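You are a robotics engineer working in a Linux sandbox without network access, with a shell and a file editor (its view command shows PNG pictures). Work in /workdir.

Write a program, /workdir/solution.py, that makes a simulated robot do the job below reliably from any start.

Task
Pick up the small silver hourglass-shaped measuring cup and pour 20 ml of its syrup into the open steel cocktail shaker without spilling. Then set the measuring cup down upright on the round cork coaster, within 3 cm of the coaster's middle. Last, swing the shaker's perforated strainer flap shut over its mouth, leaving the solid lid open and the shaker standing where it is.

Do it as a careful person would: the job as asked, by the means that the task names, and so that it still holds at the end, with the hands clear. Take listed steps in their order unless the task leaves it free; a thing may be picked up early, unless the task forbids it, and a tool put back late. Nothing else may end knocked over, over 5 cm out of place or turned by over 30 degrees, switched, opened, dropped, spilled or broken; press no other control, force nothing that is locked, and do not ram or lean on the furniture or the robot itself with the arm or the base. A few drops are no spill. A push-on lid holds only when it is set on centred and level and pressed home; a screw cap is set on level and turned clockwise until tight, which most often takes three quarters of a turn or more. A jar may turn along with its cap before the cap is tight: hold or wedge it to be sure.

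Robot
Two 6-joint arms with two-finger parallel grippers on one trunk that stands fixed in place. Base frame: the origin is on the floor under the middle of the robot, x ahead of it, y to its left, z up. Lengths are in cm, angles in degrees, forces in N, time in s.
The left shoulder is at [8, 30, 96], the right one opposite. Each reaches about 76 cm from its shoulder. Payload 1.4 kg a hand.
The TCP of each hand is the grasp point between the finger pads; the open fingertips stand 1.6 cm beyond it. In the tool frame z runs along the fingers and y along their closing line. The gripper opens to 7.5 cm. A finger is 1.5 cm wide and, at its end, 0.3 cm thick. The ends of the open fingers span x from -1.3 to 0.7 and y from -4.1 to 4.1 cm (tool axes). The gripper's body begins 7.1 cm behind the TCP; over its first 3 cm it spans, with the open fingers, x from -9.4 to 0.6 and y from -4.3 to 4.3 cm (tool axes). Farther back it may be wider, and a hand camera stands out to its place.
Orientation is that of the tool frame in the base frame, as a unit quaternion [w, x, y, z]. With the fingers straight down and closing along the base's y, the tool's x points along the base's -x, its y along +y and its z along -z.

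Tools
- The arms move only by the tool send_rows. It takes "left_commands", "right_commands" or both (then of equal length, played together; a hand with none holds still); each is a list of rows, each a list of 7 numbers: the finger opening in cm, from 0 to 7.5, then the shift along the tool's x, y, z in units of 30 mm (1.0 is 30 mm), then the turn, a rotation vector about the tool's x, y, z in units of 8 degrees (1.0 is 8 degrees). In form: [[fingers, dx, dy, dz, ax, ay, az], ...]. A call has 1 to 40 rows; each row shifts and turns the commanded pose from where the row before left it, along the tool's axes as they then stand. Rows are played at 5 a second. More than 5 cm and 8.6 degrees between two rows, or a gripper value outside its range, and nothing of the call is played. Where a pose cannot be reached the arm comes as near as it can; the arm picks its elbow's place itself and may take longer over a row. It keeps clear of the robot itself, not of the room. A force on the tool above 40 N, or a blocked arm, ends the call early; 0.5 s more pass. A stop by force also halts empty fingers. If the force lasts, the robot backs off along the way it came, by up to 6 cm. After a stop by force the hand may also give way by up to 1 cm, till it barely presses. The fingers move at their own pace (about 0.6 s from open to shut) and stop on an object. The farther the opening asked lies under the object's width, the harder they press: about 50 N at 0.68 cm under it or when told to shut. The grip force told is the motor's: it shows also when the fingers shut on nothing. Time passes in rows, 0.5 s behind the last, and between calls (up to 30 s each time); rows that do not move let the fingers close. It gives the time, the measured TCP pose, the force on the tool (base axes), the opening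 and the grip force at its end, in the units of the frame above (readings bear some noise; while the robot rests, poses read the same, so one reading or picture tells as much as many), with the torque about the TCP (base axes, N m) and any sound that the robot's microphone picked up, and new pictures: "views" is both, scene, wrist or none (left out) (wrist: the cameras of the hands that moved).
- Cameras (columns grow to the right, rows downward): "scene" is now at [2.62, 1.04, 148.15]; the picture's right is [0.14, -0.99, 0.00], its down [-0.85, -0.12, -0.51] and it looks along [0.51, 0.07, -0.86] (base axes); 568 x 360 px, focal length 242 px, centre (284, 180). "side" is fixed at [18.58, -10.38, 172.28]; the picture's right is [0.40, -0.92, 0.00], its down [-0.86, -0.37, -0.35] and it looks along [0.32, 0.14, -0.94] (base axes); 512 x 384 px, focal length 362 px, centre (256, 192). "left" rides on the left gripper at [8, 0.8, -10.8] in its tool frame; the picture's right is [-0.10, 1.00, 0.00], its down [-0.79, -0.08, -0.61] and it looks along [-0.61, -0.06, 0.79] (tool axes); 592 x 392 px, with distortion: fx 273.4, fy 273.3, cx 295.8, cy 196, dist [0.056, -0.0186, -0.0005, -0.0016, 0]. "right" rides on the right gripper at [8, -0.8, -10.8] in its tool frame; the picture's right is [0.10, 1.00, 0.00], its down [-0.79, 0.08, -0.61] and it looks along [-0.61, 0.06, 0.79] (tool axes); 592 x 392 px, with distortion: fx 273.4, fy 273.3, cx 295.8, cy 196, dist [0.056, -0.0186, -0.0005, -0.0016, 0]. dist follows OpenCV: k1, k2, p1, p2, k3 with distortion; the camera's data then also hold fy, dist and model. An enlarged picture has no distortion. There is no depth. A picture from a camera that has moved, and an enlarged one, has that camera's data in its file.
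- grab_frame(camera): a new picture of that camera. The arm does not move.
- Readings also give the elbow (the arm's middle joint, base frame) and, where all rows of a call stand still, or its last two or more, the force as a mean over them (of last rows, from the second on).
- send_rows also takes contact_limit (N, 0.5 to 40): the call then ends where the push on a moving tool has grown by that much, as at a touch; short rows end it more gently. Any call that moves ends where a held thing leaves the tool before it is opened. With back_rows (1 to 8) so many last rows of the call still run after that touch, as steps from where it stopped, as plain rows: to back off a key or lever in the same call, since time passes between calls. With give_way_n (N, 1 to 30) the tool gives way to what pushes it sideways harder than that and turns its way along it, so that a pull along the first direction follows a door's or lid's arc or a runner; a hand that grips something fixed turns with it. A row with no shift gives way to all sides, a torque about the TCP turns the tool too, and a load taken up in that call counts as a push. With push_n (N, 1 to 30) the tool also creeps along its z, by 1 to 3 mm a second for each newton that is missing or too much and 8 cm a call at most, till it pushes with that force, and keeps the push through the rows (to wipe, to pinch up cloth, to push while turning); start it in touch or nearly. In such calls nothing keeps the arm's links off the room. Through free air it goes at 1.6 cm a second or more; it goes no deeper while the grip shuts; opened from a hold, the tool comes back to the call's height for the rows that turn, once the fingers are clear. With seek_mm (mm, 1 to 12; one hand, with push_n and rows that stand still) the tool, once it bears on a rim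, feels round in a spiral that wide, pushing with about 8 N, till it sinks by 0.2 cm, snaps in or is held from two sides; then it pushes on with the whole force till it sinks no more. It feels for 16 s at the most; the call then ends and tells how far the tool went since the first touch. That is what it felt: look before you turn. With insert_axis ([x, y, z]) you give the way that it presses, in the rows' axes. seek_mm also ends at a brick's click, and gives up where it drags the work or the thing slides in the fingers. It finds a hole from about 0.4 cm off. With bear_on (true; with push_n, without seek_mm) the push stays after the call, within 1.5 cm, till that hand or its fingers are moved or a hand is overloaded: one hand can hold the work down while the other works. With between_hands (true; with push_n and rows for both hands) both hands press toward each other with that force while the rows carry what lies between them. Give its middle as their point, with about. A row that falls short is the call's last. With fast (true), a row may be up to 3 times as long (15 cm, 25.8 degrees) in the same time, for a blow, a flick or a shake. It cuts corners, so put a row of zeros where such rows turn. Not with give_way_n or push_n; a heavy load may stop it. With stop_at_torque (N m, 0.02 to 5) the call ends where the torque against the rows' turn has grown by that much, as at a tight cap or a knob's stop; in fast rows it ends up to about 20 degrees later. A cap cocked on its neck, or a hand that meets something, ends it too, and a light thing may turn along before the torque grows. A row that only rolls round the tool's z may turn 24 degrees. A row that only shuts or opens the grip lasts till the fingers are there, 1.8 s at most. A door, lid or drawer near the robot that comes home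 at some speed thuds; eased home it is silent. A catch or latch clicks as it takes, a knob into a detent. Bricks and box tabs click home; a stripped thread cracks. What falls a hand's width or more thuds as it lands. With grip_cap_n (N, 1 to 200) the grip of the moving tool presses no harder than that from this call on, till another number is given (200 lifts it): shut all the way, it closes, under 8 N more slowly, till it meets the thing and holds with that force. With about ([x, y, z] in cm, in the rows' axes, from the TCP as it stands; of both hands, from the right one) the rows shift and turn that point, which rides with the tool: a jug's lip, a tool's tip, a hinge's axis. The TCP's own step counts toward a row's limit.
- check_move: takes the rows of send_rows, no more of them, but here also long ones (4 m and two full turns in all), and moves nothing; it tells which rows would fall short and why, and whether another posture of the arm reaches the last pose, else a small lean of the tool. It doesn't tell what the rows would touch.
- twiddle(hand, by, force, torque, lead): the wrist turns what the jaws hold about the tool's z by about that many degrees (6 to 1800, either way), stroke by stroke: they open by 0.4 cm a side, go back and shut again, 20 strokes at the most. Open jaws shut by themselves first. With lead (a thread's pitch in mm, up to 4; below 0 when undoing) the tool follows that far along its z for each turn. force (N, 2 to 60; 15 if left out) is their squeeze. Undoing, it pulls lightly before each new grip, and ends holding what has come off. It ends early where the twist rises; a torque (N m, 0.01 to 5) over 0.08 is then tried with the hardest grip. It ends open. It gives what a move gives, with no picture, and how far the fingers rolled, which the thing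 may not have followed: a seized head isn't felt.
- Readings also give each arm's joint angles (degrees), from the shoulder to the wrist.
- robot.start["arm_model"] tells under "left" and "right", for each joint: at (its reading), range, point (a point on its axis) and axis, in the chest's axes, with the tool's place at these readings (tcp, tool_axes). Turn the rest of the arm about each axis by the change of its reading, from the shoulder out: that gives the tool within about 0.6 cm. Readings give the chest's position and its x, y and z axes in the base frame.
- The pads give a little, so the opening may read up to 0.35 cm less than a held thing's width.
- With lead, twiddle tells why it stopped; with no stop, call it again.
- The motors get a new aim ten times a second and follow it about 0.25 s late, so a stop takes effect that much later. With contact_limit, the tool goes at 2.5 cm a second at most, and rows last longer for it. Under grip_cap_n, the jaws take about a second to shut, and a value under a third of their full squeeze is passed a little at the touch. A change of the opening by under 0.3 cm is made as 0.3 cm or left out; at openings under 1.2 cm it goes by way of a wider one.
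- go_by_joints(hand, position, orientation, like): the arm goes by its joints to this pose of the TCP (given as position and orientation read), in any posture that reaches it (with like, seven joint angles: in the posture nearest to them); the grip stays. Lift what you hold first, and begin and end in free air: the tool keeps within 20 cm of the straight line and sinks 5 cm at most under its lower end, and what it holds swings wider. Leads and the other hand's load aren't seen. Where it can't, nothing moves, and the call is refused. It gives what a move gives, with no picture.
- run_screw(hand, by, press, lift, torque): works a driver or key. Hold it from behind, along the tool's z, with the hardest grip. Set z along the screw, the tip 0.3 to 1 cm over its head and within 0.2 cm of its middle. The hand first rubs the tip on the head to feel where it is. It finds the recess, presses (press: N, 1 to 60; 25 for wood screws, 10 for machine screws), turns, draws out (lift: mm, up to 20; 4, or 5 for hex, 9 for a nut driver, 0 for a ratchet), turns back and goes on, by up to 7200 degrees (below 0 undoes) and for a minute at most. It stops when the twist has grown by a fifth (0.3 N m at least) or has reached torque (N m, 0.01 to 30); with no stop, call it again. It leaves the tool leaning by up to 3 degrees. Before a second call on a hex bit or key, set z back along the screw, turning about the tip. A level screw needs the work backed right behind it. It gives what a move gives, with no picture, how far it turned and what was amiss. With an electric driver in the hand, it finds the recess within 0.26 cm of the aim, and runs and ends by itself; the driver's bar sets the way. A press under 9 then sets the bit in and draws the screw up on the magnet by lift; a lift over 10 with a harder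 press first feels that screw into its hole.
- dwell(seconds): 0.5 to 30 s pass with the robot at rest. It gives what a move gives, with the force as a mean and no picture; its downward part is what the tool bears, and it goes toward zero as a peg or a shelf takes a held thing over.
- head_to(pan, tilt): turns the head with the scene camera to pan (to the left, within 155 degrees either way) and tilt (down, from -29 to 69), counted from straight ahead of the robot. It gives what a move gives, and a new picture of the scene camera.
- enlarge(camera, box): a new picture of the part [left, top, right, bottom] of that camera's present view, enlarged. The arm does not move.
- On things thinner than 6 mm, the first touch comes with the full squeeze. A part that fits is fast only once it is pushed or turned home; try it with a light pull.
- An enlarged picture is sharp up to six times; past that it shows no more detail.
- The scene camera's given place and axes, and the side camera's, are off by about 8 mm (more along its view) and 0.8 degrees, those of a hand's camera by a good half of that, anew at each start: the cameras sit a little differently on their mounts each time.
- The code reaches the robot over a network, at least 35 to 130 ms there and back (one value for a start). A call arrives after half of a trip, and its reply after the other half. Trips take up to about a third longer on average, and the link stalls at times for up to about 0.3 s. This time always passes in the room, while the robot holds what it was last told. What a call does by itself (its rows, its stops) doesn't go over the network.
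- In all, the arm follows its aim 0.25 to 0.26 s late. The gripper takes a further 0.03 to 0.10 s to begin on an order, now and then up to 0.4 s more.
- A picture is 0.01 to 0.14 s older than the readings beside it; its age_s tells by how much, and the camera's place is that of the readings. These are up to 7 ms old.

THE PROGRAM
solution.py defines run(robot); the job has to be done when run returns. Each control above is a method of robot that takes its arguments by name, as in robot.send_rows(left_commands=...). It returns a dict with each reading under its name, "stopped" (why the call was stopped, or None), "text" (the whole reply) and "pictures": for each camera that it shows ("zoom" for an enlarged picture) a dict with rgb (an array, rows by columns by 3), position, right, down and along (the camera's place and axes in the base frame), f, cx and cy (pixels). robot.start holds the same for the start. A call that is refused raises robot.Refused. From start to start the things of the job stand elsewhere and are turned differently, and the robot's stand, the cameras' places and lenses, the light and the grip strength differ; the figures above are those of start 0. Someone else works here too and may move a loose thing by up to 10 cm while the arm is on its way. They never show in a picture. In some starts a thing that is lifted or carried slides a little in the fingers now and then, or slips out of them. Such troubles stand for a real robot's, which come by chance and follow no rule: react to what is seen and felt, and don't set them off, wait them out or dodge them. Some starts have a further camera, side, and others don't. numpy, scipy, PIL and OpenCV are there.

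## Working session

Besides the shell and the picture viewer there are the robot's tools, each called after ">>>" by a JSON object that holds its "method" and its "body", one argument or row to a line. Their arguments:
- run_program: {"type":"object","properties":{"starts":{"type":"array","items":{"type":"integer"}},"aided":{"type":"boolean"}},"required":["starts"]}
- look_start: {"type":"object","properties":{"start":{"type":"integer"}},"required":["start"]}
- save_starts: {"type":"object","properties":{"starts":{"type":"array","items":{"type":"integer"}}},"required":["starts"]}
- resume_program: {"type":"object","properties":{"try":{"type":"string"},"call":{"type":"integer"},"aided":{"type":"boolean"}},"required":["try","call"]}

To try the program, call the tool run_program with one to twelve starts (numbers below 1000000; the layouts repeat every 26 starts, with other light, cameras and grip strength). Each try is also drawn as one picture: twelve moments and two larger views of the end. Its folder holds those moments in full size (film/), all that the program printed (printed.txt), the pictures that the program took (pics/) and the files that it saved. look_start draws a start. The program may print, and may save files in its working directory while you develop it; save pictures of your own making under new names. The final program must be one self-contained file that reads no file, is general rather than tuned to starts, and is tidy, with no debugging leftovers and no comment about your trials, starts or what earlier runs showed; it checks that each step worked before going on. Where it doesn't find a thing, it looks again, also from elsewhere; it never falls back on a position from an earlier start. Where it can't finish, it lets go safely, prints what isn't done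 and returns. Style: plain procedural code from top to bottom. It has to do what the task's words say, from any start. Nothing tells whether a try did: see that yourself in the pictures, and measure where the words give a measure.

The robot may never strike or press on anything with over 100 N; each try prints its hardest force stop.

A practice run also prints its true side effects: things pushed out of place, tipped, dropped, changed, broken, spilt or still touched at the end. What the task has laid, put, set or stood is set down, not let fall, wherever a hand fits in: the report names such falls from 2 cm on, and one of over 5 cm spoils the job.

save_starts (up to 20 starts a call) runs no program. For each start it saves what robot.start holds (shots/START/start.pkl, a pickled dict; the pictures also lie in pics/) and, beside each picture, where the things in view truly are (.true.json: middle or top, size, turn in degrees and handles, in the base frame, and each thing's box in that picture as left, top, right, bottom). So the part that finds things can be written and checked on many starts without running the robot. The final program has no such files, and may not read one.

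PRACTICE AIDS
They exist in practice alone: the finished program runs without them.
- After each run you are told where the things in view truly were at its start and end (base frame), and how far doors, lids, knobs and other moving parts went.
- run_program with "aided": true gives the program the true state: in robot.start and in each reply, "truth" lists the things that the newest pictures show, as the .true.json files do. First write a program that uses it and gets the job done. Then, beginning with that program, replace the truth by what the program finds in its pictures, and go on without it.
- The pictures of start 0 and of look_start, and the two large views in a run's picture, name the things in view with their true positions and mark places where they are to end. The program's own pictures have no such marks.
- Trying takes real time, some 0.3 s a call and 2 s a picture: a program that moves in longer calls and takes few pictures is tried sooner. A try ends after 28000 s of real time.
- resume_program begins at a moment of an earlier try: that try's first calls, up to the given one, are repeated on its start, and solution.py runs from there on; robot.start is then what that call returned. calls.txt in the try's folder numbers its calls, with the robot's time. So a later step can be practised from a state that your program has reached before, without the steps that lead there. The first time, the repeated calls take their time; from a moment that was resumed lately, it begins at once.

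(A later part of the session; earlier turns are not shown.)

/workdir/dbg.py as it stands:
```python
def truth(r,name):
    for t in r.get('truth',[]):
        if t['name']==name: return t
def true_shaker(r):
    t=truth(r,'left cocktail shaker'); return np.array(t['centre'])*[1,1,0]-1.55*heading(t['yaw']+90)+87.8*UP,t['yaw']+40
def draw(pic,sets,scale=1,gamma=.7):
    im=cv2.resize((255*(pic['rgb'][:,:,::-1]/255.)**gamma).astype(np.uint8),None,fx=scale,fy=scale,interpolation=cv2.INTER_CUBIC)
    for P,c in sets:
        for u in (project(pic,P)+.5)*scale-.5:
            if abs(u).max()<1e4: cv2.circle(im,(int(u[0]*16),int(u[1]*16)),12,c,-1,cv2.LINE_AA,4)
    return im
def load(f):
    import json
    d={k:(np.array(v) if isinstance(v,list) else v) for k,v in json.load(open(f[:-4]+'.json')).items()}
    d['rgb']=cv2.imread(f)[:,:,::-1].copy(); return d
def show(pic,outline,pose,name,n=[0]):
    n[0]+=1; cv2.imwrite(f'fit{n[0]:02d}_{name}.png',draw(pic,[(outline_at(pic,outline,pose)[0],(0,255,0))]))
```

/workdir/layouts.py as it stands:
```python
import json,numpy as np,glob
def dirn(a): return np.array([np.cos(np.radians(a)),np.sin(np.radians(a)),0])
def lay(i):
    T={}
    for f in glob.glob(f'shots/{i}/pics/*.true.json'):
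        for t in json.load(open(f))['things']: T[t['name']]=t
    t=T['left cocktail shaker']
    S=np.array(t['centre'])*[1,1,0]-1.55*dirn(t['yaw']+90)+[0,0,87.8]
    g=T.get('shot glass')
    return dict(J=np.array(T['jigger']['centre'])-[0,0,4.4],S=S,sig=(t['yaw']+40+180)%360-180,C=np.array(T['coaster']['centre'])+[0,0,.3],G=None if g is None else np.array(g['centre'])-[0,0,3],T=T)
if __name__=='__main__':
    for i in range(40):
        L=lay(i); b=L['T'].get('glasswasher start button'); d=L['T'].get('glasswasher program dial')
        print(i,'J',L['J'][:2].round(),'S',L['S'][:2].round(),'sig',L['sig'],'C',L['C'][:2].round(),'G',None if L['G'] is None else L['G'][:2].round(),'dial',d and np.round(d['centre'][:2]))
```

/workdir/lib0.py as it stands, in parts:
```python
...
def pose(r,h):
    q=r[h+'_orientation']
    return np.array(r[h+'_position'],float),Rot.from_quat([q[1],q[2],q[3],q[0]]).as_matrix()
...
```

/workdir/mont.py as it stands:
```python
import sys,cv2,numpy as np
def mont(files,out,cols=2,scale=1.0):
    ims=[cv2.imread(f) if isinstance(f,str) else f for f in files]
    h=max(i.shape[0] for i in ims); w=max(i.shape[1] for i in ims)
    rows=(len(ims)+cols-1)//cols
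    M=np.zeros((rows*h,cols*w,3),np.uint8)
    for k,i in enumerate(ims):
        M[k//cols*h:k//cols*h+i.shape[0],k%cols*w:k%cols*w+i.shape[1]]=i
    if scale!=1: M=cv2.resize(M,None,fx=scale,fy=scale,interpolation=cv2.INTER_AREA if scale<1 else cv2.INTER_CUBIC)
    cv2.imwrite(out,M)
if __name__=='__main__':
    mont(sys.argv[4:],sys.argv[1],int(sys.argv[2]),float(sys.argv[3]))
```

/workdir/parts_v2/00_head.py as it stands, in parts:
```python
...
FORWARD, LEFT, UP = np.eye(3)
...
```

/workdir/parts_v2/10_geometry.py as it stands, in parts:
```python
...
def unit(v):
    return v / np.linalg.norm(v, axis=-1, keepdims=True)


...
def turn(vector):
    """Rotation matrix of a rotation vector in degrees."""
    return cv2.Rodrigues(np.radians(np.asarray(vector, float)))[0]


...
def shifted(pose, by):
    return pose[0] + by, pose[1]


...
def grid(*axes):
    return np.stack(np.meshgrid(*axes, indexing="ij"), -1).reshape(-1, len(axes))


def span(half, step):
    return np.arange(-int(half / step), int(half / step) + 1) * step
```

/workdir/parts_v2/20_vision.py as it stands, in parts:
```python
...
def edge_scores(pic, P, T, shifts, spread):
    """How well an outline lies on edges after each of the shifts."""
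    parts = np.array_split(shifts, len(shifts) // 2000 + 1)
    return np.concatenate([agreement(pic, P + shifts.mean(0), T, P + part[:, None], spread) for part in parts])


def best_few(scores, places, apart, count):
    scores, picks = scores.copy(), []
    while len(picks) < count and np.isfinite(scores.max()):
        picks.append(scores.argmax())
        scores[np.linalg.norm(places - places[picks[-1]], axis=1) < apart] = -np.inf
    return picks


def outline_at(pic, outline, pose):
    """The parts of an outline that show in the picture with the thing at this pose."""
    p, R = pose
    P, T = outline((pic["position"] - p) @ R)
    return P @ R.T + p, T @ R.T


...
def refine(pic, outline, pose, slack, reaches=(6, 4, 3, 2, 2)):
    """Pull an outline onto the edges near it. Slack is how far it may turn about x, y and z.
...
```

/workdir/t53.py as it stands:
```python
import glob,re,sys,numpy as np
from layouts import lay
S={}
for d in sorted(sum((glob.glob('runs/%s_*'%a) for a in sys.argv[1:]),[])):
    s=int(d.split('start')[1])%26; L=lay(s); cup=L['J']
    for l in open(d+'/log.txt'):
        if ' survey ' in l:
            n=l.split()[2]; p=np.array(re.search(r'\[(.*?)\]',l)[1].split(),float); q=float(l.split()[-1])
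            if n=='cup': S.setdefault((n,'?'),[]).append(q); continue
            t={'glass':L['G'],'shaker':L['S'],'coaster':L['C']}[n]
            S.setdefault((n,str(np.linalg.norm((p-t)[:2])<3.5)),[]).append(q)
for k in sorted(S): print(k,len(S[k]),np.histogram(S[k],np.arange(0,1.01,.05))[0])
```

```bash
cd /workdir; export OMP_NUM_THREADS=1; python3 t53.py 02[3-6]; python3 t54.py 026 025; cat dev.py; cat t37.py
```

```text
('coaster', 'False') 123 [ 0  0  3 17 57 36  3  0  0  0  1  6  0  0  0  0  0  0  0  0]
('coaster', 'True') 407 [  0   0   0   1   4   2   4   2   5   3   7   7   9  25  28  33  71  36
  45 125]
('cup', '?') 393 [  0   0   1  12  37  19  22   6  12  11   2  14  43 127  55  25   7   0
   0   0]
('glass', 'False') 186 [ 0  0  7 21 52 48 21 17  7  9  2  0  1  1  0  0  0  0  0  0]
('glass', 'True') 371 [  0   0   1   0   0   3   5   1   1   1   3   4  20  82  64 136  50   0
   0   0]
('shaker', 'False') 101 [ 0  0 16 45 22  5  2  8  0  1  1  1  0  0  0  0  0  0  0  0]
('shaker', 'True') 537 [  0   0   1   4   2  10  10   5  14  36  45  96  70 141  78  25   0   0
   0   0]
025_start0   aim 67.42 true 68 left 5.75 err [-0.5 -0.   0.1 -0.6 -0.6  1.6] share [0.77 0.44 0.3  0.26 0.25]
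025_start16  aim 69.27 true 66 left 5.21 err [-0.   1.1  1.9  3.   3.2 -0.7] share [0.77 0.34 0.35 0.22 0.21]
025_start18  aim 70.67 true 70 left 4.03 err [0.6 1.  0.8 0.6 0.5 0.2] share [0.73 0.54 0.52 0.39 0.4 ]
025_start2   aim 67.33 true 67 left 5.63 err [0.2 0.8 0.4 0.5 0.5 0.2] share [0.75 0.5  0.46 0.4  0.37]
025_start23  aim 69.23 true 69 left 5.12 err [-0.  -0.2  0.4  0.5 -0.  -0.5] share [0.77 0.47 0.37 0.25 0.24]
025_start24  aim 68.48 true 68 left 4.44 err [ 0.1 -0.3 -0.3 -0.2  0.1  1.1] share [0.84 0.39 0.47 0.43 0.41]
025_start5   aim 67.52 true 67 left None err [ 0.3  1.   0.9 -0.1  0.5 -2.9] share [0.75 0.52 0.49 0.44 0.43]
025_start8   aim 69.38 true 66 left 5.70 err [0.2 0.8 0.3 2.8 3.  0.8] share [0.78 0.43 0.37 0.22 0.22]
026_start10  aim 69.71 true 69 left 4.40 err [0.3 0.1 0.4 0.4 0.8 0.7] share [0.78 0.55 0.52 0.5  0.47]
026_start12  aim 68.53 true 68 left 4.31 err [0.2 0.6 0.4 0.3 0.4 0.4] share [0.75 0.57 0.6  0.55 0.54]
026_start14  aim 69.52 true 71 left 5.44 err [ 1.3  1.4  0.7 -0.1 -1.2 -0. ] share [0.77 0.56 0.54 0.48 0.44]
026_start17  aim 69.32 true 69 left 4.99 err [ 1.4  0.9  0.4 -0.   0.   2.4] share [0.75 0.54 0.5  0.42 0.41]
026_start18  aim 70.19 true 70 left 4.44 err [0.1 0.1 0.7 0.1 0.1 0.1] share [0.76 0.55 0.53 0.41 0.37]
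026_start2   aim 67.19 true 65 left 6.10 err [0.2 0.3 0.6 1.3 2.2 0.5] share [0.71 0.5  0.45 0.37 0.39]
026_start20  aim 68.79 true 69 left 4.82 err [-0.3 -0.9 -0.9 -0.9 -0.8 -1.4] share [0.81 0.54 0.6  0.51 0.5 ]
026_start22  aim 68.74 true 69 left 4.69 err [0.6 0.4 0.3 0.2 0.2 0.4] share [0.72 0.53 0.39 0.3  0.28]
026_start4   aim 68.68 true 68 left 6.45 err [ 0.2 -0.2  0.8  0.4  0.4  0.9] share [0.77 0.55 0.54 0.51 0.49]
026_start5   aim 68.36 true 67 left None err [ 0.5  0.8  1.4  1.9  1.1 -2.2] share [0.76 0.57 0.55 0.5  0.49]
026_start7   aim 69.14 true 70 left 5.02 err [ 1.6  0.8 -0.  -0.6 -0.7 -2.1] share [0.75 0.54 0.5  0.44 0.44]
026_start8   aim 69.10 true 65 left 7.83 err [-0.1  0.4  1.8  2.6  3.7  0.6] share [0.76 0.34 0.31 0.26 0.26]
026_start8   aim 72.99 true 71 left 3.83 err [ 0.1 -0.2  1.   1.8  1.7  1.2] share [0.73 0.22 0.3  0.22 0.19]
[0.33 0.43 0.57 0.67 0.72 0.07 0.44 0.5  0.54 0.47] [0.51 0.56 0.62 1.11 1.3  1.27 0.42 0.51 0.6  0.48]
import glob,json,time,pickle,sys
exec(''.join(open(f).read() for f in sorted(glob.glob('parts/*.py'))))
exec(open('dbg.py').read())
def LOG(*a): pass
from layouts import lay
from mont import mont
def truth_scene(i):
    L=lay(i); d=L['T']['glasswasher program dial']; yaw=azimuth_of(d['axis'])
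    F=turn(yaw*UP); c=np.array(d['centre'])*[1,1,0]+F@(turn(-45*UP)@np.array([54.6-28.3,5.6+8.4,0]))+72*UP
    sc=dict(top=(c+F@[0,-.4,0],F),shaker=(L['S'],turn(L['sig']*UP)),cup=(L['J'],np.eye(3)),coaster=(L['C'],np.eye(3)),opening=102.,offset=np.zeros(3),mishaps=[],view=dict(position=np.array([2.6,1,148.])))
    if L['G'] is not None: sc['glass']=(L['G'],np.eye(3))
    return sc
np.set_printoptions(precision=2,suppress=True,linewidth=170)
from dev import *
import gzip,re
def twists(model,q):
    """joint axes & points at readings q (base frame), tool pose"""
    T=(np.array([0,0,96.]),np.eye(3)); A=[];P=[]
    for a,p,at,qq in zip(map(np.array,model['axis']),map(np.array,model['point']),model['at'],q):
        A.append(T[1]@a);P.append(placed(T,p)); R=turn(a*(qq-at)); T=compose(T,(p-R@p,R))
    k=[0,1,3,4,5,6]
    return np.array(A)[k],np.array(P)[k],compose(T,(np.array(model['tcp']),np.array(model['tool_axes']).T))
def data(d):
    out={'left':[],'right':[]}
    for l in open(d+'/log.txt'):
        if ' rows ' in l:
            hand={'l':'left','r':'right'}[l.split()[2]]; q=np.array(re.search(r'q \[(.*?)\]',l).group(1).split(),float)
        if ' sight ' in l:
            name=l.split()[2]; qual=float(re.search(r'\] ([\d.]+) lean',l).group(1)); n=int(l.split('#')[1])
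            pic,pose,prior,tr,t=pickle.load(gzip.open(d+'/sight%02d.pkl.gz'%n))
            if name=='cup': j=tr['jigger']; true=(np.array(j['centre'])-4.4*UP,np.eye(3))
            else: p,a=true_shaker({'truth':list(tr.values())}); true=(p,turn(a*UP))
            out[hand].append((name,qual,q,pose,true,n))
    return out
if __name__=='__main__':
  for d in sys.argv[1:]:
    s=int(d.split('start')[1]); st=pickle.load(open('shots/%d/start.pkl'%s,'rb'))
    for hand,D in data(d).items():
        m=st['arm_model'][hand]; J=[];y=[]
        D=[x for x in D if x[1]>(.6 if x[0]=='cup' else .5)]
        if len(D)<3: continue
        for name,qual,q,pose,true,n in D:
            A,P,T=twists(m,q); X=pose[0]+(5*UP if name=='cup' else 0)
            w=turn_between(np.eye(3),true[1]@pose[1].T)
            J+= list(np.radians(np.cross(A,X-P)).T/.3)+list(A.T[:2]/1.); y+=list((placed(true,placed(inverse(pose),X))-X)/.3)+list(w[:2]/1.)
        J=np.array(J);y=np.array(y); dq=np.linalg.solve(J.T@J+np.eye(6)/16,J.T@y)
        r=(y-J@dq).reshape(-1,5)*[.3,.3,.3,1,1]; y=y.reshape(-1,5)*[.3,.3,.3,1,1]
        A,P,T=twists(m,m['at'])
        print(s,hand[0],len(D),'dq',dq.round(1),'raw',np.sqrt((y**2).mean(0)),'res',np.sqrt((r**2).mean(0)),'home',(np.radians(np.cross(A,T[0]-P)).T@dq).round(1),(A.T@dq).round(1))
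```

```bash
cd /workdir; cat > t55.py <<'E'
import glob,re,sys,numpy as np
from layouts import lay
for d in sorted(sum((glob.glob('runs/%s_*'%a) for a in sys.argv[1:]),[])):
    s=int(d.split('start')[1])%26; L=lay(s); cup=L['J']
    for l in open(d+'/log.txt'):
        if ' survey ' in l:
            n=l.split()[2]; p=np.array(re.search(r'\[(.*?)\]',l)[1].split(),float); q=float(l.split()[-1])
            if n=='cup': continue
            t={'glass':L['G'],'shaker':L['S'],'coaster':L['C']}[n]
            if t is None or (np.linalg.norm((p-t)[:2])>3.5 and q>.44): print(d,l.strip(),t)
E
python3 t55.py 02[3-6]
```

```text
runs/024_start15 109 survey glass [53.91 15.81 72.88] 0.46 [58.2 22.8 72. ]
runs/024_start24 5 survey coaster [ 54.3  -15.62  72.6 ] 0.55 [ 59.3 -17.2  72.6]
runs/024_start24 5 survey glass [ 29.64 -25.62  72.  ] 0.47 [59.   5.1 72. ]
runs/024_start24 17 survey coaster [ 54.3  -15.63  72.6 ] 0.55 [ 59.3 -17.2  72.6]
runs/024_start24 64 survey coaster [ 63.38 -16.63  72.31] 0.57 [ 59.3 -17.2  72.6]
runs/024_start24 72 survey coaster [ 63.38 -16.64  72.31] 0.54 [ 59.3 -17.2  72.6]
runs/024_start24 100 survey coaster [ 63.38 -16.64  72.31] 0.55 [ 59.3 -17.2  72.6]
runs/024_start24 100 survey glass [ 38.71 -26.63  71.71] 0.45 [59.   5.1 72. ]
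runs/024_start24 100 survey glass [ 41.27 -29.66  71.71] 0.46 [59.   5.1 72. ]
runs/024_start24 109 survey coaster [ 63.38 -16.65  72.31] 0.55 [ 59.3 -17.2  72.6]
runs/024_start24 133 survey coaster [ 65.78 -20.69  72.62] 0.55 [ 59.3 -17.2  72.6]
runs/024_start24 133 survey glass [65.4   0.15 72.02] 0.46 [59.   5.1 72. ]
runs/024_start24 133 survey glass [ 41.11 -30.69  72.02] 0.45 [59.   5.1 72. ]
runs/024_start24 133 survey glass [ 43.58 -33.11  72.02] 0.45 [59.   5.1 72. ]
runs/024_start3 181 survey glass [47.56 16.88 72.18] 0.45 [51.9 23.6 72. ]
runs/024_start8 402 survey shaker [70.62  9.59 94.67] 0.50 [70.62705123  5.35023607 87.8       ]
runs/024_start8 418 survey glass [63.25 32.57 78.78] 0.68 [64.6 29.3 72. ]
runs/024_start8 427 survey glass [63.23 32.58 78.78] 0.63 [64.6 29.3 72. ]
runs/024_start8 438 survey shaker [70.25  9.3  94.08] 0.55 [70.62705123  5.35023607 87.8       ]
runs/024_start8 473 survey shaker [71.04  9.07 93.71] 0.49 [70.62705123  5.35023607 87.8       ]
runs/025_start2 164 survey glass [49.7  11.08 71.61] 0.47 [53.1 25.1 72. ]
runs/026_start4 165 survey glass [45.31 13.19 71.21] 0.51 [50.6 27.6 72. ]
runs/026_start4 165 survey glass [45.3  13.18 71.21] 0.50 [50.6 27.6 72. ]
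```

```bash
cd /workdir; grep -v "true cup\| survey " runs/026_start8/log.txt | awk '$1>=195 && $1<=300' | cut -c1-220 | grep -v "tilt\|level" | head -70
```

```text
196 rows l 8 [40.2  9.  77.7] lag [0.1 0.1 0.6] lead [0. 0. 0.] F [-1.8  0.1  3. ] w 2.21 q [ 14.  41.   0. 145. -68.  38. -21.] 
197 rows l 2 [40.2  9.  77.1] lag [0.2 0.1 0.5] lead [-0.1 -0.1 -0.5] F [-1.   0.5  3. ] w 2.21 q [ 14.  42.   0. 144. -69.  38. -21.] 
198 rows l 2 [40.2  8.9 76.8] lag [0.1 0.1 0.5] lead [-0.1 -0.1 -0.5] F [-2.2 -0.1  2.8] w 2.21 q [ 14.  43.   0. 144. -70.  38. -21.] 
199 rows l 2 [40.1  9.  76.5] lag [0.1 0.1 0.4] lead [-0.1 -0.1 -0.5] F [-1.2  0.4  1.7] w 2.21 q [ 14.  44.   0. 144. -70.  38. -21.] 
200 rows l 2 [40.1  9.  76.2] lag [0.1 0.1 0.4] lead [-0.1 -0.1 -0.5] F [-1.4 -0.7  2.6] w 2.21 q [ 14.  45.   0. 144. -71.  38. -21.] 
201 rows l 2 [40.1  9.  75.9] lag [0.1 0.2 0.4] lead [-0.1 -0.1 -0.5] F [-1.3  0.6  2.4] w 2.21 q [ 14.  46.   0. 144. -71.  38. -21.] 
202 rows l 2 [40.1  9.  75.7] lag [0.1 0.2 0.5] lead [-0.1 -0.1 -0.5] F [-1.9 -0.1  2.5] w 2.21 q [ 14.  46.   0. 143. -72.  38. -21.] 
203 rows l 2 [40.1  9.1 75.4] lag [0.1 0.2 0.5] lead [-0.1 -0.1 -0.5] F [-1.1 -1.1  2.5] w 2.21 q [ 14.  47.   0. 143. -72.  38. -21.] 
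204 rows l 2 [40.3  9.1 75.4] lag [0.3 0.2 0.8] lead [-0.1 -0.1 -0.5] F [-0.3 -0.3  1.5] w 2.21 q [ 14.  48.   0. 143. -74.  38. -21.] 
205 rows l 2 [40.4  8.9 75.3] lag [0.4 0.1 1. ] lead [-0.1 -0.1 -0.5] F [-0.8  0.   3.1] w 2.21 q [ 14.  48.   0. 143. -75.  37. -21.] 
206 rows l 2 [40.5  8.9 75.2] lag [0.5 0.  1.3] lead [-0.1 -0.1 -0.5] F [-1.4 -0.2  3.7] w 2.21 q [ 14.  49.   0. 142. -76.  37. -21.] 
206 pressed [ 1.81  1.5   1.17  0.84  0.53  0.32  0.03  0.02 -0.07 -0.11]
207 rows l 2 [40.3  8.9 75.3] lag [0.3 0.1 0.5] lead [-0.1 -0.1 -0.5] F [ 0.6  0.1 -3.7] w 2.21 q [ 14.  48.   0. 142. -75.  37. -21.] 
208 rows l 4 [40.2  8.9 75.2] lag [0.1 0.1 0.4] lead [-0.1 -0.1 -0.5] F [-0.3 -0.4 -2.9] w 7.47 q [ 14.  48.   0. 143. -74.  37. -21.] 
212 rows l 14 [37.4 17.2 80.1] lag [ 0.1 -0.   0.2] lead [-0.1 -0.1 -0.5] F [-0.9 -1.9 -1.8] w 7.47 q [ -2.  28.   0. 152. -46.  24. -40.] 
212 route 0.93 3 [30. 35. 96.] z[ 0.44 -0.37 -0.82]
216 rows l 16 [30.  34.9 96.3] lag [-0.  -0.1  0.3] lead [0. 0. 0.] F [-0.9 -1.2 -2.4] w 7.47 q [-25. -19.   0. 127.  53.  58. -58.] 
216 content 7.58 {'keep': np.float64(4.944692966285157), 'aim': np.float64(4.944692966285157)}
216 waist left 0.44 -70
216 route 1.00 3 [38.26 16.67 79.5 ] z[ 0.32 -0.88 -0.34]
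223 rows l 16 [38.8 16.7 80.4] lag [0.5 0.1 0.9] lead [0. 0. 0.] F [-0.2  0.6  2.6] w 7.47 q [ -0.  26.   0. 149. -42.  28. -41.] 
223 sight cup [-0.51 -0.48 -0.01] 0.74 lean [0.51 0.19] #37
232 rows l 8 [39.5 12.2 78.2] lag [0.1 0.2 0.7] lead [0. 0. 0.] F [-0.7  2.   1.8] w 7.47 q [  8.  36.   0. 147. -57.  34. -30.] 
233 rows l 3 [39.5 12.  77.7] lag [0.2 0.1 0.8] lead [-0.1 -0.2 -0.6] F [-0.9  2.1  3.3] w 7.47 q [  9.  37.   0. 147. -58.  34. -29.] 
233 sight cup [-0.09 -0.17 -0.12] 0.75 lean [0.19 1.31] #38
235 rows l 7 [40.7  7.7 77. ] lag [0.1 0.2 0.7] lead [-0.1 -0.2 -0.6] F [-1.4  0.9  2.4] w 7.47 q [ 16.  42.   0. 142. -65.  39. -22.] 
235 sight cup [-0.06 -0.18 -0.02] 0.73 lean [0.04 2.28] #39
237 rows l 7 [40.9  7.6 74.5] lag [0.4 0.2 0.7] lead [-0.1 -0.2 -0.6] F [-1.1  0.4  3. ] w 7.47 q [ 16.  50.   0. 140. -72.  39. -20.] 
238 rows l 2 [40.9  7.5 74.4] lag [0.5 0.2 0.8] lead [-0.3 -0.2 -0.7] F [0.7 0.9 2.8] w 7.47 q [ 16.  50.   0. 140. -73.  40. -20.] 
239 rows l 2 [40.7  7.5 74.4] lag [0.5 0.2 0.8] lead [-0.5 -0.2 -0.8] F [ 0.5 -0.2  3.1] w 7.47 q [ 16.  50.   0. 140. -73.  39. -20.] 
243 rows l 8 [40.6  7.4 74.2] lag [0.4 0.2 0.6] lead [-0.5 -0.2 -0.8] F [0.7 0.6 0.7] w 3.00 q [ 16.  50.   0. 140. -73.  39. -20.] 
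245 rows l 6 [40.4  7.5 75.8] lag [ 0.2  0.1 -0. ] lead [-0.5 -0.2 -0.8] F [ 0.6 -1.1 -4.6] w 3.00 q [ 16.  46.   0. 141. -69.  39. -20.] 
246 rows l 3 [40.6  7.5 76.7] lag [0.2 0.1 0.2] lead [-0.3 -0.1 -0.1] F [ 1.  -0.4 -3.7] w 3.00 q [ 16.  44.   0. 142. -68.  39. -20.] 
246 grip [ 2.82  0.04 -0.02] z[-0.95 -0.01 -0.31] 0.75 lean [0.38 0.33] #40
246 route 0.65 3 [59.   -3.83 86.75] z[ 0.93 -0.19 -0.31]
252 rows l 21 [58.9 -3.4 87.4] lag [-0.1  0.4  0.6] lead [0. 0. 0.] F [-4.4  2.4  0.8] w 2.99 q [ 38.  46.   0.  92. -30. 115.  11.] 
252 grip [2.76 0.03 0.01] z[-0.96 -0.01 -0.29] 0.75 lean [ 1.65 -0.57] #41
252 sight shaker [-0.9  -0.09  0.04] 0.62 lean [-1.09  1.42] #42
252 pour 0.64 [-11.78  90.    16.    15.    14.    13.    12.    13.    14.  ]
252 route 0.20 3 [68.11  2.08 97.56] z[ 0.94 -0.2  -0.27]
262 rows l 17 [68.   2.3 99.1] lag [-0.1  0.2  1.5] lead [0. 0. 0.] F [-0.1 -0.9  1.8] w 2.98 q [ 27.  46.   0.  69. -11. 104.   8.] 
262 grip [2.78 0.06 0.02] z[-0.96 -0.01 -0.29] 0.79 lean [-1.52  1.35] #43
265 rows l 8 [69.5  0.  98.6] lag [-0.2  0.1  1. ] lead [0. 0. 0.] F [-7.3  3.2 -1.2] w 2.98 q [ 26.  51.   0.  62. -10.  98.  24.] 
265 grip [ 2.77  0.06 -0.02] z[-0.96 -0.01 -0.29] 0.76 lean [ 1.95 17.97] #44
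265 sight shaker [0.83 0.46 0.07] 0.42 lean [-1.1   1.67] #45
268 rows l 4 [70.3  0.6 98.7] lag [-0.2  0.2  1. ] lead [0. 0. 0.] F [-7.5  2.1 -1.1] w 2.98 q [25. 52.  0. 59. -8. 98. 24.] 
270 rows l 3 [70.5  0.4 98. ] lag [-0.2  0.2  1. ] lead [ 0.2 -0.1 -0.8] F [-5.3  2.7 -0.7] w 2.98 q [25. 53.  0. 58. -8. 97. 25.] 
274 rows l 18 [70.3 -1.3 98.2] lag [-0.1  0.1  1.2] lead [ 0.2 -0.1 -0.8] F [ 0.1 -0.7  0.3] w 2.97 q [ 23.  54.   0.  62. -16.  90.  45.] 
274 grip [ 2.82  0.02 -0.08] z[-0.96 -0.01 -0.3 ] 0.73 lean [ 6.46 37.6 ] #46
274 sight shaker [-0.37 -0.15 -0.1 ] 0.43 lean [-1.    0.52] #47
277 rows l 3 [70.1 -1.4 97.9] lag [-0.   0.3  1.1] lead [ 0.2 -0.1 -0.8] F [-3.   2.2  0.5] w 2.97 q [ 24.  54.   0.  62. -16.  90.  45.] 
281 rows l 20 [69.8 -2.4 99.7] lag [-0.1  0.1  0.4] lead [ 0.2 -0.1 -0.8] F [ 2.9 -1.   0.3] w 2.97 q [ 22.  54.   0.  66. -24.  85.  68.] 
281 grip [ 2.78  0.06 -0.01] z[-0.95 -0.01 -0.3 ] 0.69 lean [10.25 50.84] #48
281 sight shaker [ 0.74  0.6  -0.5 ] 0.33 lean [-0.53 -0.51] #49
284 rows l 4 [70.4 -2.1 99.8] lag [-0.2  0.1  1.2] lead [ 0.2 -0.1 -0.8] F [-7.   2.4  0.4] w 2.96 q [ 22.  55.   0.  63. -23.  84.  68.] 
287 rows l 9 [ 70.5  -2.1 100.5] lag [-0.2  0.1  0.6] lead [ 0.2 -0.1 -0.8] F [-4.8  0.8 -0.3] w 2.96 q [ 21.  55.   0.  63. -24.  83.  73.] 
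287 grip [ 2.82 -0.01 -0.11] z[-0.96  0.   -0.28] 0.70 lean [12.82 52.71] #50
287 sight shaker [-0.59 -0.24  0.54] 0.35 lean [ 2.09 -0.88] #51
290 rows l 3 [ 70.7  -2.1 100.7] lag [-0.1  0.4  0.4] lead [ 0.2 -0.1 -0.8] F [-6.1  3.3  0.1] w 2.95 q [ 21.  55.   0.  61. -20.  84.  74.] 
291 rows l 2 [ 70.6  -2.4 100.9] lag [-0.1  0.2  0.2] lead [ 0.1 -0.3 -0.4] F [-7.6  2.3 -0.7] w 2.95 q [ 22.  55.   0.  61. -20.  85.  74.] 
292 rows l 3 [ 70.7  -2.5 101.4] lag [-0.   0.2  0.4] lead [ 0.1 -0.3 -0.4] F [ 0.5 -0.6 -0.3] w 2.95 q [ 22.  55.   0.  60. -20.  85.  75.] 
296 rows l 20 [ 70.6  -2.5 101.4] lag [-0.   0.2  0.3] lead [ 0.1 -0.3 -0.4] F [ 0.2 -0.8  0.1] w 2.95 q [ 22.  55.   0.  60. -20.  85.  75.] 
296 grip [ 2.82  0.01 -0.14] z[-0.96  0.   -0.28] 0.77 lean [11.68 53.3 ] #52
```

```bash
cd /workdir; grep -v " rows \|true cup\| survey " runs/026_start2/log.txt | cut -c1-200 | head -40
```

```text
7 calibrate left [-1.07  4.78 -1.55] [-0.42 -0.32 -0.95] 0.61 lean [-3.24 -2.15] #1
7 calibrate right [-0.36  1.84 -2.54] [-0.65 -0.44 -0.24] 0.59 lean [-2.74  1.47] #2
7 level 7.94 0.58 0.73 lean [0.38 0.36] #3
7 level 7.93 0.61 0.72 lean [0.52 0.39] #4
7 level 7.95 0.62 0.73 lean [0.55 0.41] #5
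7 content 25.95 {}
7 edge 1.12 [43.06 11.49 72.  ]
7 carry right 0.89 6 2.20 90 90
7 route 1.00 3 [ 32.72 -14.05  82.9 ] z[-0.    0.87 -0.5 ]
22 sight cup [0.56 0.12 0.29] 0.81 lean [0.13 2.36] #6
32 sight cup [ 0.    0.22 -0.02] 0.68 lean [0.18 0.1 ] #7
35 sight cup [ 0.01  0.51 -0.29] 0.70 lean [-0.26  0.71] #8
47 grip [5.21 0.11 2.51] z[-0.86  0.01 -0.51] 0.65 lean [-1.06  0.52] #9
50 grip [5.24 0.1  2.47] z[-0.86  0.01 -0.5 ] 0.67 lean [-1.11  0.28] #10
53 grip [5.24 0.07 2.46] z[-0.86  0.02 -0.5 ] 0.68 lean [-0.53  0.74] #11
56 grip [5.23 0.07 2.49] z[-0.86  0.02 -0.51] 0.70 lean [-0.91  0.26] #12
60 grip [5.25 0.05 2.48] z[-0.86  0.02 -0.51] 0.73 lean [-0.77  0.05] #13
63 grip [5.24 0.04 2.45] z[-0.86  0.02 -0.5 ] 0.70 lean [-0.68  1.12] #14
74 pressed [ 1.95  1.74  1.49  1.15  0.88  0.58  0.18  0.03 -0.04 -0.07]
79 route 1.00 1 [ 30. -35.  96.] z[ 0.44  0.37 -0.82]
84 waist left 0.68 -60
84 route 0.87 1 [39.95 20.57 79.49] z[ 0.47 -0.81 -0.34]
89 sight cup [ 0.71 -0.43 -0.89] 0.65 lean [ 0.82 -2.84] #15
96 sight cup [-0.07 -0.56 -0.28] 0.70 lean [-0.04 -1.02] #16
99 sight cup [-0.04 -0.69  0.12] 0.66 lean [ 1.29 -1.11] #17
108 TROUBLE the fingers haven't closed on the cup as they should
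111 route 0.98 3 [30. 35. 96.] z[ 0.44 -0.37 -0.82]
115 level 7.85 0.75 0.71 lean [0.47 0.37] #18
115 level 7.85 0.76 0.74 lean [0.78 0.54] #19
115 level 7.85 0.78 0.74 lean [0.99 0.59] #20
115 content 25.05 {'keep': np.float64(5.945276060778433)}
115 waist left 0.34 -60
115 route 0.83 3 [39.38 19.72 79.5 ] z[ 0.47 -0.81 -0.34]
122 sight cup [ 1.32  0.1  -0.84] 0.64 lean [-0.61  2.14] #21
129 sight cup [-0.13 -0.25 -0.58] 0.65 lean [-0.82  0.17] #22
132 sight cup [-0.1  -0.28 -0.03] 0.67 lean [-0.46 -0.43] #23
142 grip [2.77 0.11 0.39] z[-0.95 -0.   -0.32] 0.47 lean [ 0.52 -1.61] #24
142 route 0.29 3 [68.51  8.43 87.49] z[ 0.73 -0.6  -0.32]
148 grip [2.76 0.06 0.44] z[-0.95  0.   -0.3 ] 0.63 lean [ 1.98 -1.22] #25
148 sight shaker [-0.35 -0.9   0.92] 0.67 lean [-0.32 -0.  ] #26
```

```bash
cd /workdir; grep -v "true cup\| survey " runs/026_start8/log.txt | awk '$1>=297 && $1<=345' | cut -c1-220 | grep -v "tilt\|level" | head -50; cd runs/026_start2; python3 ../../mont.py /workdir/v/a.png 3 1 fit15_sight.jpg fit16_sight.jpg fit17_sight.jpg fit21_sight.jpg fit22_sight.jpg fit23_sight.jpg; grep -B1 -A1 " sight cup" log.txt | grep "true cup\|sight"
```

```text
302 rows l 23 [69.6  2.2 96.5] lag [ 0.1  0.3 -0.7] lead [ 0.1 -0.3 -0.4] F [ 6.2 -3.1  0. ] w 2.94 q [ 26.  53.   0.  57.  -2. 104.   7.] 
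302 edge 2.08 [53.19 21.37 71.91]
302 route 0.34 4 [53.73 21.07 81.59] z[ 0.74 -0.62 -0.26]
312 rows l 35 [53.7 21.2 82.1] lag [0.  0.2 0.5] lead [0. 0. 0.] F [-3.4  0.3  2.4] w 2.92 q [ -2.  38.   0. 132. -62.  50. -10.] 
312 grip [ 2.71 -0.01  0.08] z[-0.95 -0.   -0.32] 0.72 lean [-2.4   3.14] #53
316 rows l 8 [53.7 21.2 77.2] lag [0.  0.1 0.8] lead [0. 0. 0.] F [-2.3  0.   2. ] w 2.92 q [ -2.  48.   0. 129. -67.  51. -11.] 
317 rows l 3 [53.6 21.  76.4] lag [-0.1  0.1  0.8] lead [-0.  -0.1 -0.7] F [-1.9  0.9  3. ] w 2.92 q [ -1.  50.   0. 128. -68.  51. -11.] 
318 rows l 2 [53.6 21.  76.1] lag [-0.1  0.1  0.7] lead [-0.  -0.1 -0.7] F [-1.8  0.9  2.4] w 2.92 q [ -1.  50.   0. 128. -68.  51. -11.] 
319 rows l 2 [53.6 21.  75.7] lag [-0.2  0.1  0.7] lead [-0.  -0.1 -0.7] F [-1.5  0.8  1.7] w 2.92 q [ -1.  51.   0. 128. -69.  51. -11.] 
320 rows l 2 [53.6 21.  75.4] lag [-0.1  0.   0.6] lead [-0.  -0.1 -0.7] F [-1.3  1.3  2.5] w 2.90 q [ -1.  52.   0. 128. -69.  51. -11.] 
321 rows l 2 [53.6 21.  75.1] lag [-0.1  0.1  0.6] lead [-0.  -0.1 -0.7] F [-2.1  0.5  2.3] w 2.90 q [ -1.  53.   0. 127. -70.  51. -11.] 
322 rows l 2 [53.5 21.  74.7] lag [-0.2  0.1  0.5] lead [-0.  -0.1 -0.7] F [-1.3  0.5  2.4] w 2.90 q [ -1.  54.   0. 127. -70.  51. -11.] 
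323 rows l 2 [53.6 21.  74.4] lag [-0.1  0.1  0.5] lead [-0.  -0.1 -0.7] F [-1.9 -0.3  1.9] w 2.90 q [ -1.  54.   0. 127. -71.  51. -11.] 
324 rows l 2 [53.6 21.  74.2] lag [-0.1  0.1  0.6] lead [-0.  -0.1 -0.7] F [-1.9  0.9  2.6] w 2.90 q [ -1.  55.   0. 127. -71.  51. -11.] 
325 rows l 2 [53.8 21.  74.2] lag [0.1 0.1 0.9] lead [-0.  -0.1 -0.7] F [-1.7 -0.5  3. ] w 2.90 q [ -1.  55.   0. 126. -72.  51. -11.] 
326 rows l 2 [54.  21.  74.1] lag [0.3 0.1 1.2] lead [-0.  -0.1 -0.7] F [-1.6  0.5  3.5] w 2.89 q [ -1.  56.   0. 126. -73.  51. -11.] 
326 pressed [ 1.91  1.54  1.18  0.86  0.53  0.16 -0.16 -0.36 -0.38 -0.38]
326 rows l 2 [53.9 21.1 74.2] lag [0.2 0.1 0.4] lead [-0.  -0.1 -0.7] F [ 0.1 -0.6 -3.9] w 2.85 q [ -1.  56.   0. 126. -72.  51. -11.] 
328 rows l 4 [53.9 21.  74.2] lag [0.2 0.1 0.4] lead [-0.  -0.1 -0.7] F [ 1.3 -0.1 -2.6] w 7.49 q [ -1.  56.   0. 126. -72.  51. -11.] 
332 rows l 14 [47.2 26.9 78.5] lag [ 0.2 -0.   0.3] lead [-0.  -0.1 -0.7] F [ 1.7 -0.6 -3.1] w 7.49 q [-12.  41.   0. 144. -70.  41. -17.] 
332 route 0.97 3 [30. 35. 96.] z[ 0.44 -0.37 -0.82]
335 rows l 14 [30.  34.8 96.1] lag [-0.  -0.2  0.1] lead [0. 0. 0.] F [-0.1 -0.6 -2.8] w 7.49 q [-25. -20.   0. 128.  53.  58. -57.] 
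335 content 3.83 {'keep': np.float64(4.944692966285157), 'aim': np.float64(2.8343750582989435)}
335 carry left 1.73 9 2.20 -40 -40
335 route 1.00 3 [46.86 26.88 82.81] z[ 0.66 -0.56 -0.5 ]
341 rows l 12 [47.2 27.1 84.2] lag [0.4 0.3 1.4] lead [0. 0. 0.] F [0.2 0.8 2.3] w 7.49 q [ -9.  18.   0. 139. -29.  49. -28.] 
341 sight cup [0.35 0.1  0.17] 0.69 lean [ 0.19 -0.13] #57
22    true cup [33.4, -5.1, 76.4] 0
22 sight cup [0.56 0.12 0.29] 0.81 lean [0.13 2.36] #6
32    true cup [33.4, -5.1, 76.4] 0
32 sight cup [ 0.    0.22 -0.02] 0.68 lean [0.18 0.1 ] #7
35    true cup [33.4, -5.1, 76.4] 0
35 sight cup [ 0.01  0.51 -0.29] 0.70 lean [-0.26  0.71] #8
89    true cup [44.3, 12.2, 76.4] 0
89 sight cup [ 0.71 -0.43 -0.89] 0.65 lean [ 0.82 -2.84] #15
96    true cup [44.3, 12.2, 76.4] 0
96 sight cup [-0.07 -0.56 -0.28] 0.70 lean [-0.04 -1.02] #16
99    true cup [44.3, 12.2, 76.4] 0
99 sight cup [-0.04 -0.69  0.12] 0.66 lean [ 1.29 -1.11] #17
122    true cup [44.4, 12.2, 76.4] 0
122 sight cup [ 1.32  0.1  -0.84] 0.64 lean [-0.61  2.14] #21
129    true cup [44.4, 12.2, 76.4] 0
129 sight cup [-0.13 -0.25 -0.58] 0.65 lean [-0.82  0.17] #22
132    true cup [44.4, 12.2, 76.4] 0
132 sight cup [-0.1  -0.28 -0.03] 0.67 lean [-0.46 -0.43] #23
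234    true cup [45.9, 13.4, 76.4] 0
234 sight cup [-0.04  1.32  0.83] 0.78 lean [1.15 1.18] #41
245    true cup [45.9, 13.4, 76.4] 0
245 sight cup [-0.01  0.18 -0.06] 0.65 lean [ 0.06 -0.7 ] #42
247    true cup [45.9, 13.4, 76.4] 0
247 sight cup [-0.04  0.1  -0.07] 0.74 lean [0.43 0.45] #43
```

View /workdir/v/a.png

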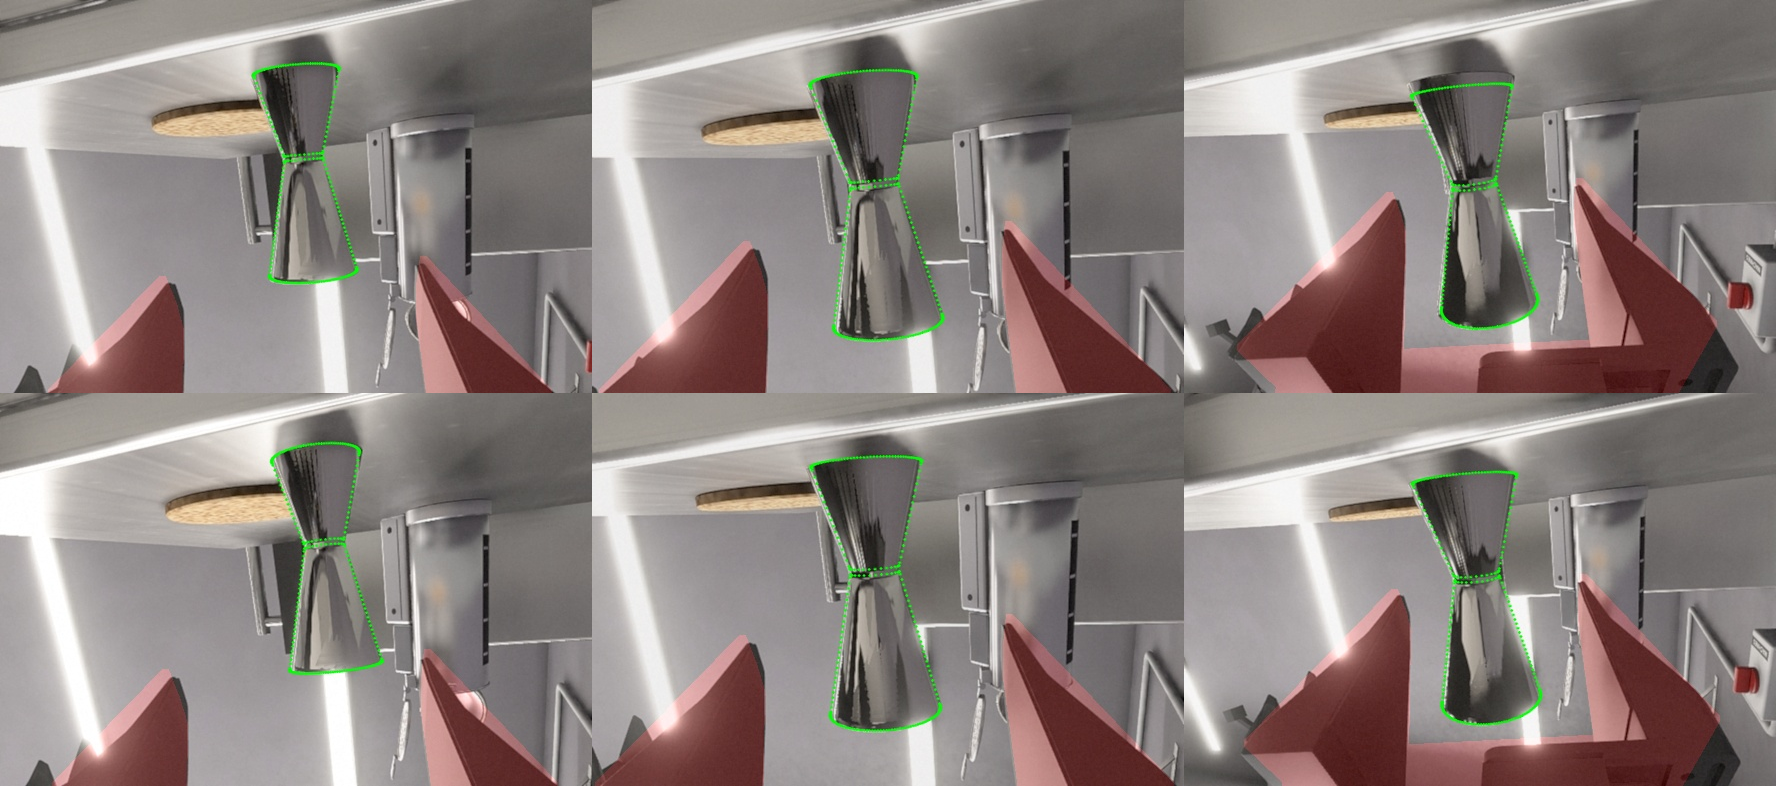

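```bash
cd /workdir; export OMP_NUM_THREADS=1; cat > t56.py <<'E'
from dev import *
import gzip
def cands(pic, outline, pose, across, deep, slack, turns=((0, 0, 0),), tries=6):
    guesses, scores = [], []
    middle = outline_at(pic, outline, pose)[0].mean(0)
    distance = np.linalg.norm(middle - pic["position"])
    pixel, ray = distance / pic["f"], (middle - pic["position"]) / distance
    side = unit(np.cross(pic["down"], ray))
    for k, w in enumerate(turns):
        turned = middle + turn(w) @ (pose[0] - middle), turn(w) @ pose[1]
        P, T = outline_at(pic, outline, turned)
        zoom_per_cm = P.std(0).max() * 1.7 / distance
        G = grid(span(across, 3 * pixel), span(across, 3 * pixel), span(deep, 3.5 * pixel / zoom_per_cm))
        shifts = G @ np.array([side, np.cross(ray, side), ray])
        score = edge_scores(pic, P[::2], T[::2], shifts, 2.5)
        for i in best_few(score, G * [1, 1, zoom_per_cm], 7 * pixel, tries):
            guesses.append(shifted(turned, shifts[i])); scores.append(score[i])
    return [refine(pic, outline, guesses[i], slack) for i in np.argsort(scores)[::-1][:tries]]
rows=[]
for d in sorted(sum((glob.glob('runs/%s_*'%a) for a in sys.argv[1:]),[])):
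    L=[l for l in open(d+'/log.txt') if ' sight cup' in l]
    for l in L:
        n=int(l.split('#')[1]); pic,pose,prior,tr,t=pickle.load(gzip.open(d+'/sight%02d.pkl.gz'%n))
        if prior[1]>2: continue
        by=pose[0]-prior[0][0]; ray=unit(prior[0][0]+4*UP-pic['position'])
        rows.append((by@ray,np.linalg.norm(by),np.linalg.norm(prior[0][0]+4*UP-pic['position'])))
        if abs(by@ray)>.4 or np.linalg.norm(by)>.7:
            C=cands(pic,cup_outline,prior[0],1.5,1.5,[4,4,.01],tries=7)
            print(d[5:],n,'dist %.1f'%rows[-1][2],by,'cands',[(round(q,2),round((p[0]-prior[0][0])@ray,2)) for p,q in C if q>.4])
R=np.array(rows); print(len(R),R.mean(0),R.std(0))
E
python3 t56.py 026 025 024 | sed 's/np.float64//g'
```

```text
024_start11 32 dist 18.3 [-0.69 -0.69  0.34] cands [((0.73), (-1.02)), ((0.6), (-0.39)), ((0.62), (-0.13)), ((0.48), (0.46)), ((0.65), (-0.49))]
024_start24 18 dist 18.2 [ 0.9   0.73 -1.34] cands []
024_start24 19 dist 13.6 [ 0.7  -0.64 -1.42] cands [((0.42), (0.97))]
024_start6 5 dist 16.9 [ 0.14 -0.42  0.31] cands [((0.49), (0.46)), ((0.48), (0.47))]
024_start6 25 dist 17.4 [ 0.03 -0.62  0.13] cands [((0.61), (0.55)), ((0.42), (-0.66)), ((0.62), (0.08)), ((0.45), (1.15)), ((0.55), (1.17)), ((0.55), (0.72)), ((0.42), (0.35))]
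024_start8 25 dist 18.3 [-0.18  1.18 -0.87] cands []
024_start8 26 dist 13.8 [ 1.11 -0.19 -1.55] cands []
024_start8 28 dist 18.4 [ 0.35  0.18 -1.33] cands []
024_start8 29 dist 13.9 [0.82 1.21 0.95] cands []
025_start0 7 dist 18.7 [-0.04  0.7  -0.19] cands [((0.66), (0.41)), ((0.69), (0.73)), ((0.64), (0.95)), ((0.67), (-0.02)), ((0.67), (-0.03)), ((0.48), (0.81))]
025_start16 14 dist 17.1 [ 0.32 -0.31 -0.06] cands [((0.63), (0.36)), ((0.57), (0.64)), ((0.61), (0.83)), ((0.48), (-1.01)), ((0.41), (-1.32)), ((0.6), (0.61)), ((0.6), (0.9))]
025_start16 24 dist 13.0 [ 0.37 -0.57  0.4 ] cands [((0.52), (-0.05)), ((0.52), (0.74)), ((0.43), (0.07)), ((0.48), (-0.18)), ((0.45), (1.26))]
025_start16 44 dist 13.2 [0.38 0.58 0.1 ] cands [((0.55), (1.15)), ((0.73), (0.66)), ((0.61), (1.54)), ((0.69), (0.66)), ((0.62), (1.12)), ((0.74), (0.65)), ((0.47), (1.39))]
025_start18 7 dist 17.4 [ 0.01 -0.51 -0.11] cands [((0.57), (0.5)), ((0.4), (0.45)), ((0.49), (1.06)), ((0.52), (0.97)), ((0.42), (0.38))]
025_start2 8 dist 13.2 [-0.01  0.59 -0.21] cands [((0.71), (0.63)), ((0.66), (1.16)), ((0.7), (0.6)), ((0.54), (1.27)), ((0.63), (1.2)), ((0.6), (1.12)), ((0.61), (1.41))]
025_start2 37 dist 13.0 [-0.02  0.42 -0.18] cands [((0.75), (0.45)), ((0.6), (0.83)), ((0.51), (1.23)), ((0.6), (1.04)), ((0.76), (0.45)), ((0.75), (0.44)), ((0.55), (0.95))]
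025_start24 7 dist 17.4 [ 0.12 -0.45  0.2 ] cands [((0.7), (0.15)), ((0.57), (0.39)), ((0.72), (0.48)), ((0.47), (0.63)), ((0.7), (0.16)), ((0.47), (-0.75))]
025_start24 28 dist 12.6 [ 0.59 -0.2  -0.25] cands [((0.74), (0.62)), ((0.58), (1.07)), ((0.55), (1.18)), ((0.61), (0.41)), ((0.72), (0.7)), ((0.46), (1.47)), ((0.61), (1.13))]
025_start5 35 dist 14.1 [-0.23  0.34  0.25] cands [((0.6), (0.11)), ((0.54), (0.6)), ((0.62), (-0.45)), ((0.57), (-0.06)), ((0.41), (1.19)), ((0.59), (-0.26)), ((0.48), (-0.86))]
025_start8 7 dist 17.2 [-0.02 -0.6   0.01] cands [((0.61), (0.26)), ((0.7), (0.6)), ((0.53), (-0.24)), ((0.6), (0.77))]
026_start10 28 dist 13.8 [-0.1   0.55 -0.1 ] cands [((0.6), (1.03)), ((0.7), (0.56)), ((0.56), (1.23)), ((0.61), (1.03)), ((0.7), (0.56)), ((0.62), (1.23)), ((0.69), (0.56))]
026_start14 8 dist 13.3 [ 0.04  0.45 -0.12] cands [((0.69), (0.48)), ((0.65), (0.95)), ((0.56), (1.27)), ((0.69), (0.48)), ((0.63), (1.31)), ((0.56), (0.91)), ((0.63), (0.98))]
026_start14 14 dist 17.5 [ 0.14 -0.46  0.09] cands [((0.74), (0.66)), ((0.54), (-0.88)), ((0.75), (0.47)), ((0.65), (1.25)), ((0.53), (1.39)), ((0.68), (0.55)), ((0.51), (0.94))]
026_start17 13 dist 18.6 [-0.34  0.04 -0.81] cands [((0.65), (-0.26)), ((0.52), (-0.66))]
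026_start18 8 dist 17.8 [ 0.23  1.19 -0.56] cands [((0.63), (-1.21)), ((0.43), (-0.85)), ((0.41), (-0.13)), ((0.4), (0.26))]
026_start18 29 dist 12.8 [0.36 0.44 0.01] cands [((0.59), (0.2)), ((0.62), (0.52)), ((0.62), (0.52)), ((0.41), (1.24)), ((0.5), (0.46)), ((0.61), (0.19))]
026_start2 8 dist 12.9 [ 0.01  0.51 -0.29] cands [((0.67), (0.58)), ((0.67), (1.1)), ((0.7), (0.56)), ((0.61), (1.07)), ((0.51), (1.23)), ((0.62), (1.16)), ((0.6), (1.04))]
026_start2 16 dist 18.0 [-0.07 -0.56 -0.28] cands [((0.7), (0.46)), ((0.62), (0.99)), ((0.62), (0.92)), ((0.64), (0.11)), ((0.49), (1.6))]
026_start2 17 dist 13.9 [-0.04 -0.69  0.12] cands [((0.64), (0.3)), ((0.63), (0.57)), ((0.54), (0.39)), ((0.47), (-0.06)), ((0.66), (0.63)), ((0.59), (0.2)), ((0.57), (-0.15))]
026_start4 7 dist 17.2 [ 0.23  0.76 -0.36] cands [((0.65), (0.26)), ((0.65), (0.27)), ((0.48), (0.77)), ((0.6), (1.13)), ((0.65), (0.85)), ((0.63), (-0.15)), ((0.42), (-0.84))]
026_start4 8 dist 12.9 [-0.25 -0.34  0.25] cands [((0.61), (-0.07)), ((0.66), (-0.44)), ((0.57), (0.26)), ((0.63), (0.09)), ((0.47), (0.64)), ((0.51), (0.31)), ((0.66), (-0.45))]
026_start5 8 dist 13.5 [ 0.08  0.46 -0.08] cands [((0.72), (0.49)), ((0.63), (0.9)), ((0.53), (1.26)), ((0.74), (0.47)), ((0.6), (0.91)), ((0.49), (1.52)), ((0.48), (0.99))]
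026_start5 34 dist 19.1 [-0.33  0.38  0.06] cands [((0.5), (-0.0)), ((0.51), (-1.35)), ((0.5), (0.7)), ((0.53), (1.07)), ((0.59), (-0.5)), ((0.44), (0.71)), ((0.41), (0.39))]
026_start5 35 dist 14.7 [ 0.57 -0.33 -0.32] cands [((0.57), (1.18)), ((0.65), (0.73)), ((0.49), (1.38)), ((0.59), (0.54)), ((0.44), (0.44))]
026_start7 36 dist 17.8 [-0.24  0.47  0.17] cands [((0.59), (-0.01)), ((0.5), (1.48)), ((0.5), (0.77)), ((0.4), (0.19)), ((0.54), (0.47)), ((0.6), (-0.56))]
026_start7 37 dist 13.4 [ 0.46 -0.6  -0.2 ] cands [((0.65), (0.81)), ((0.6), (1.21)), ((0.69), (0.73)), ((0.46), (0.79)), ((0.48), (1.03)), ((0.48), (1.39)), ((0.53), (1.31))]
154 [ 0.16  0.39 15.44] [0.33 0.33 2.28]
```

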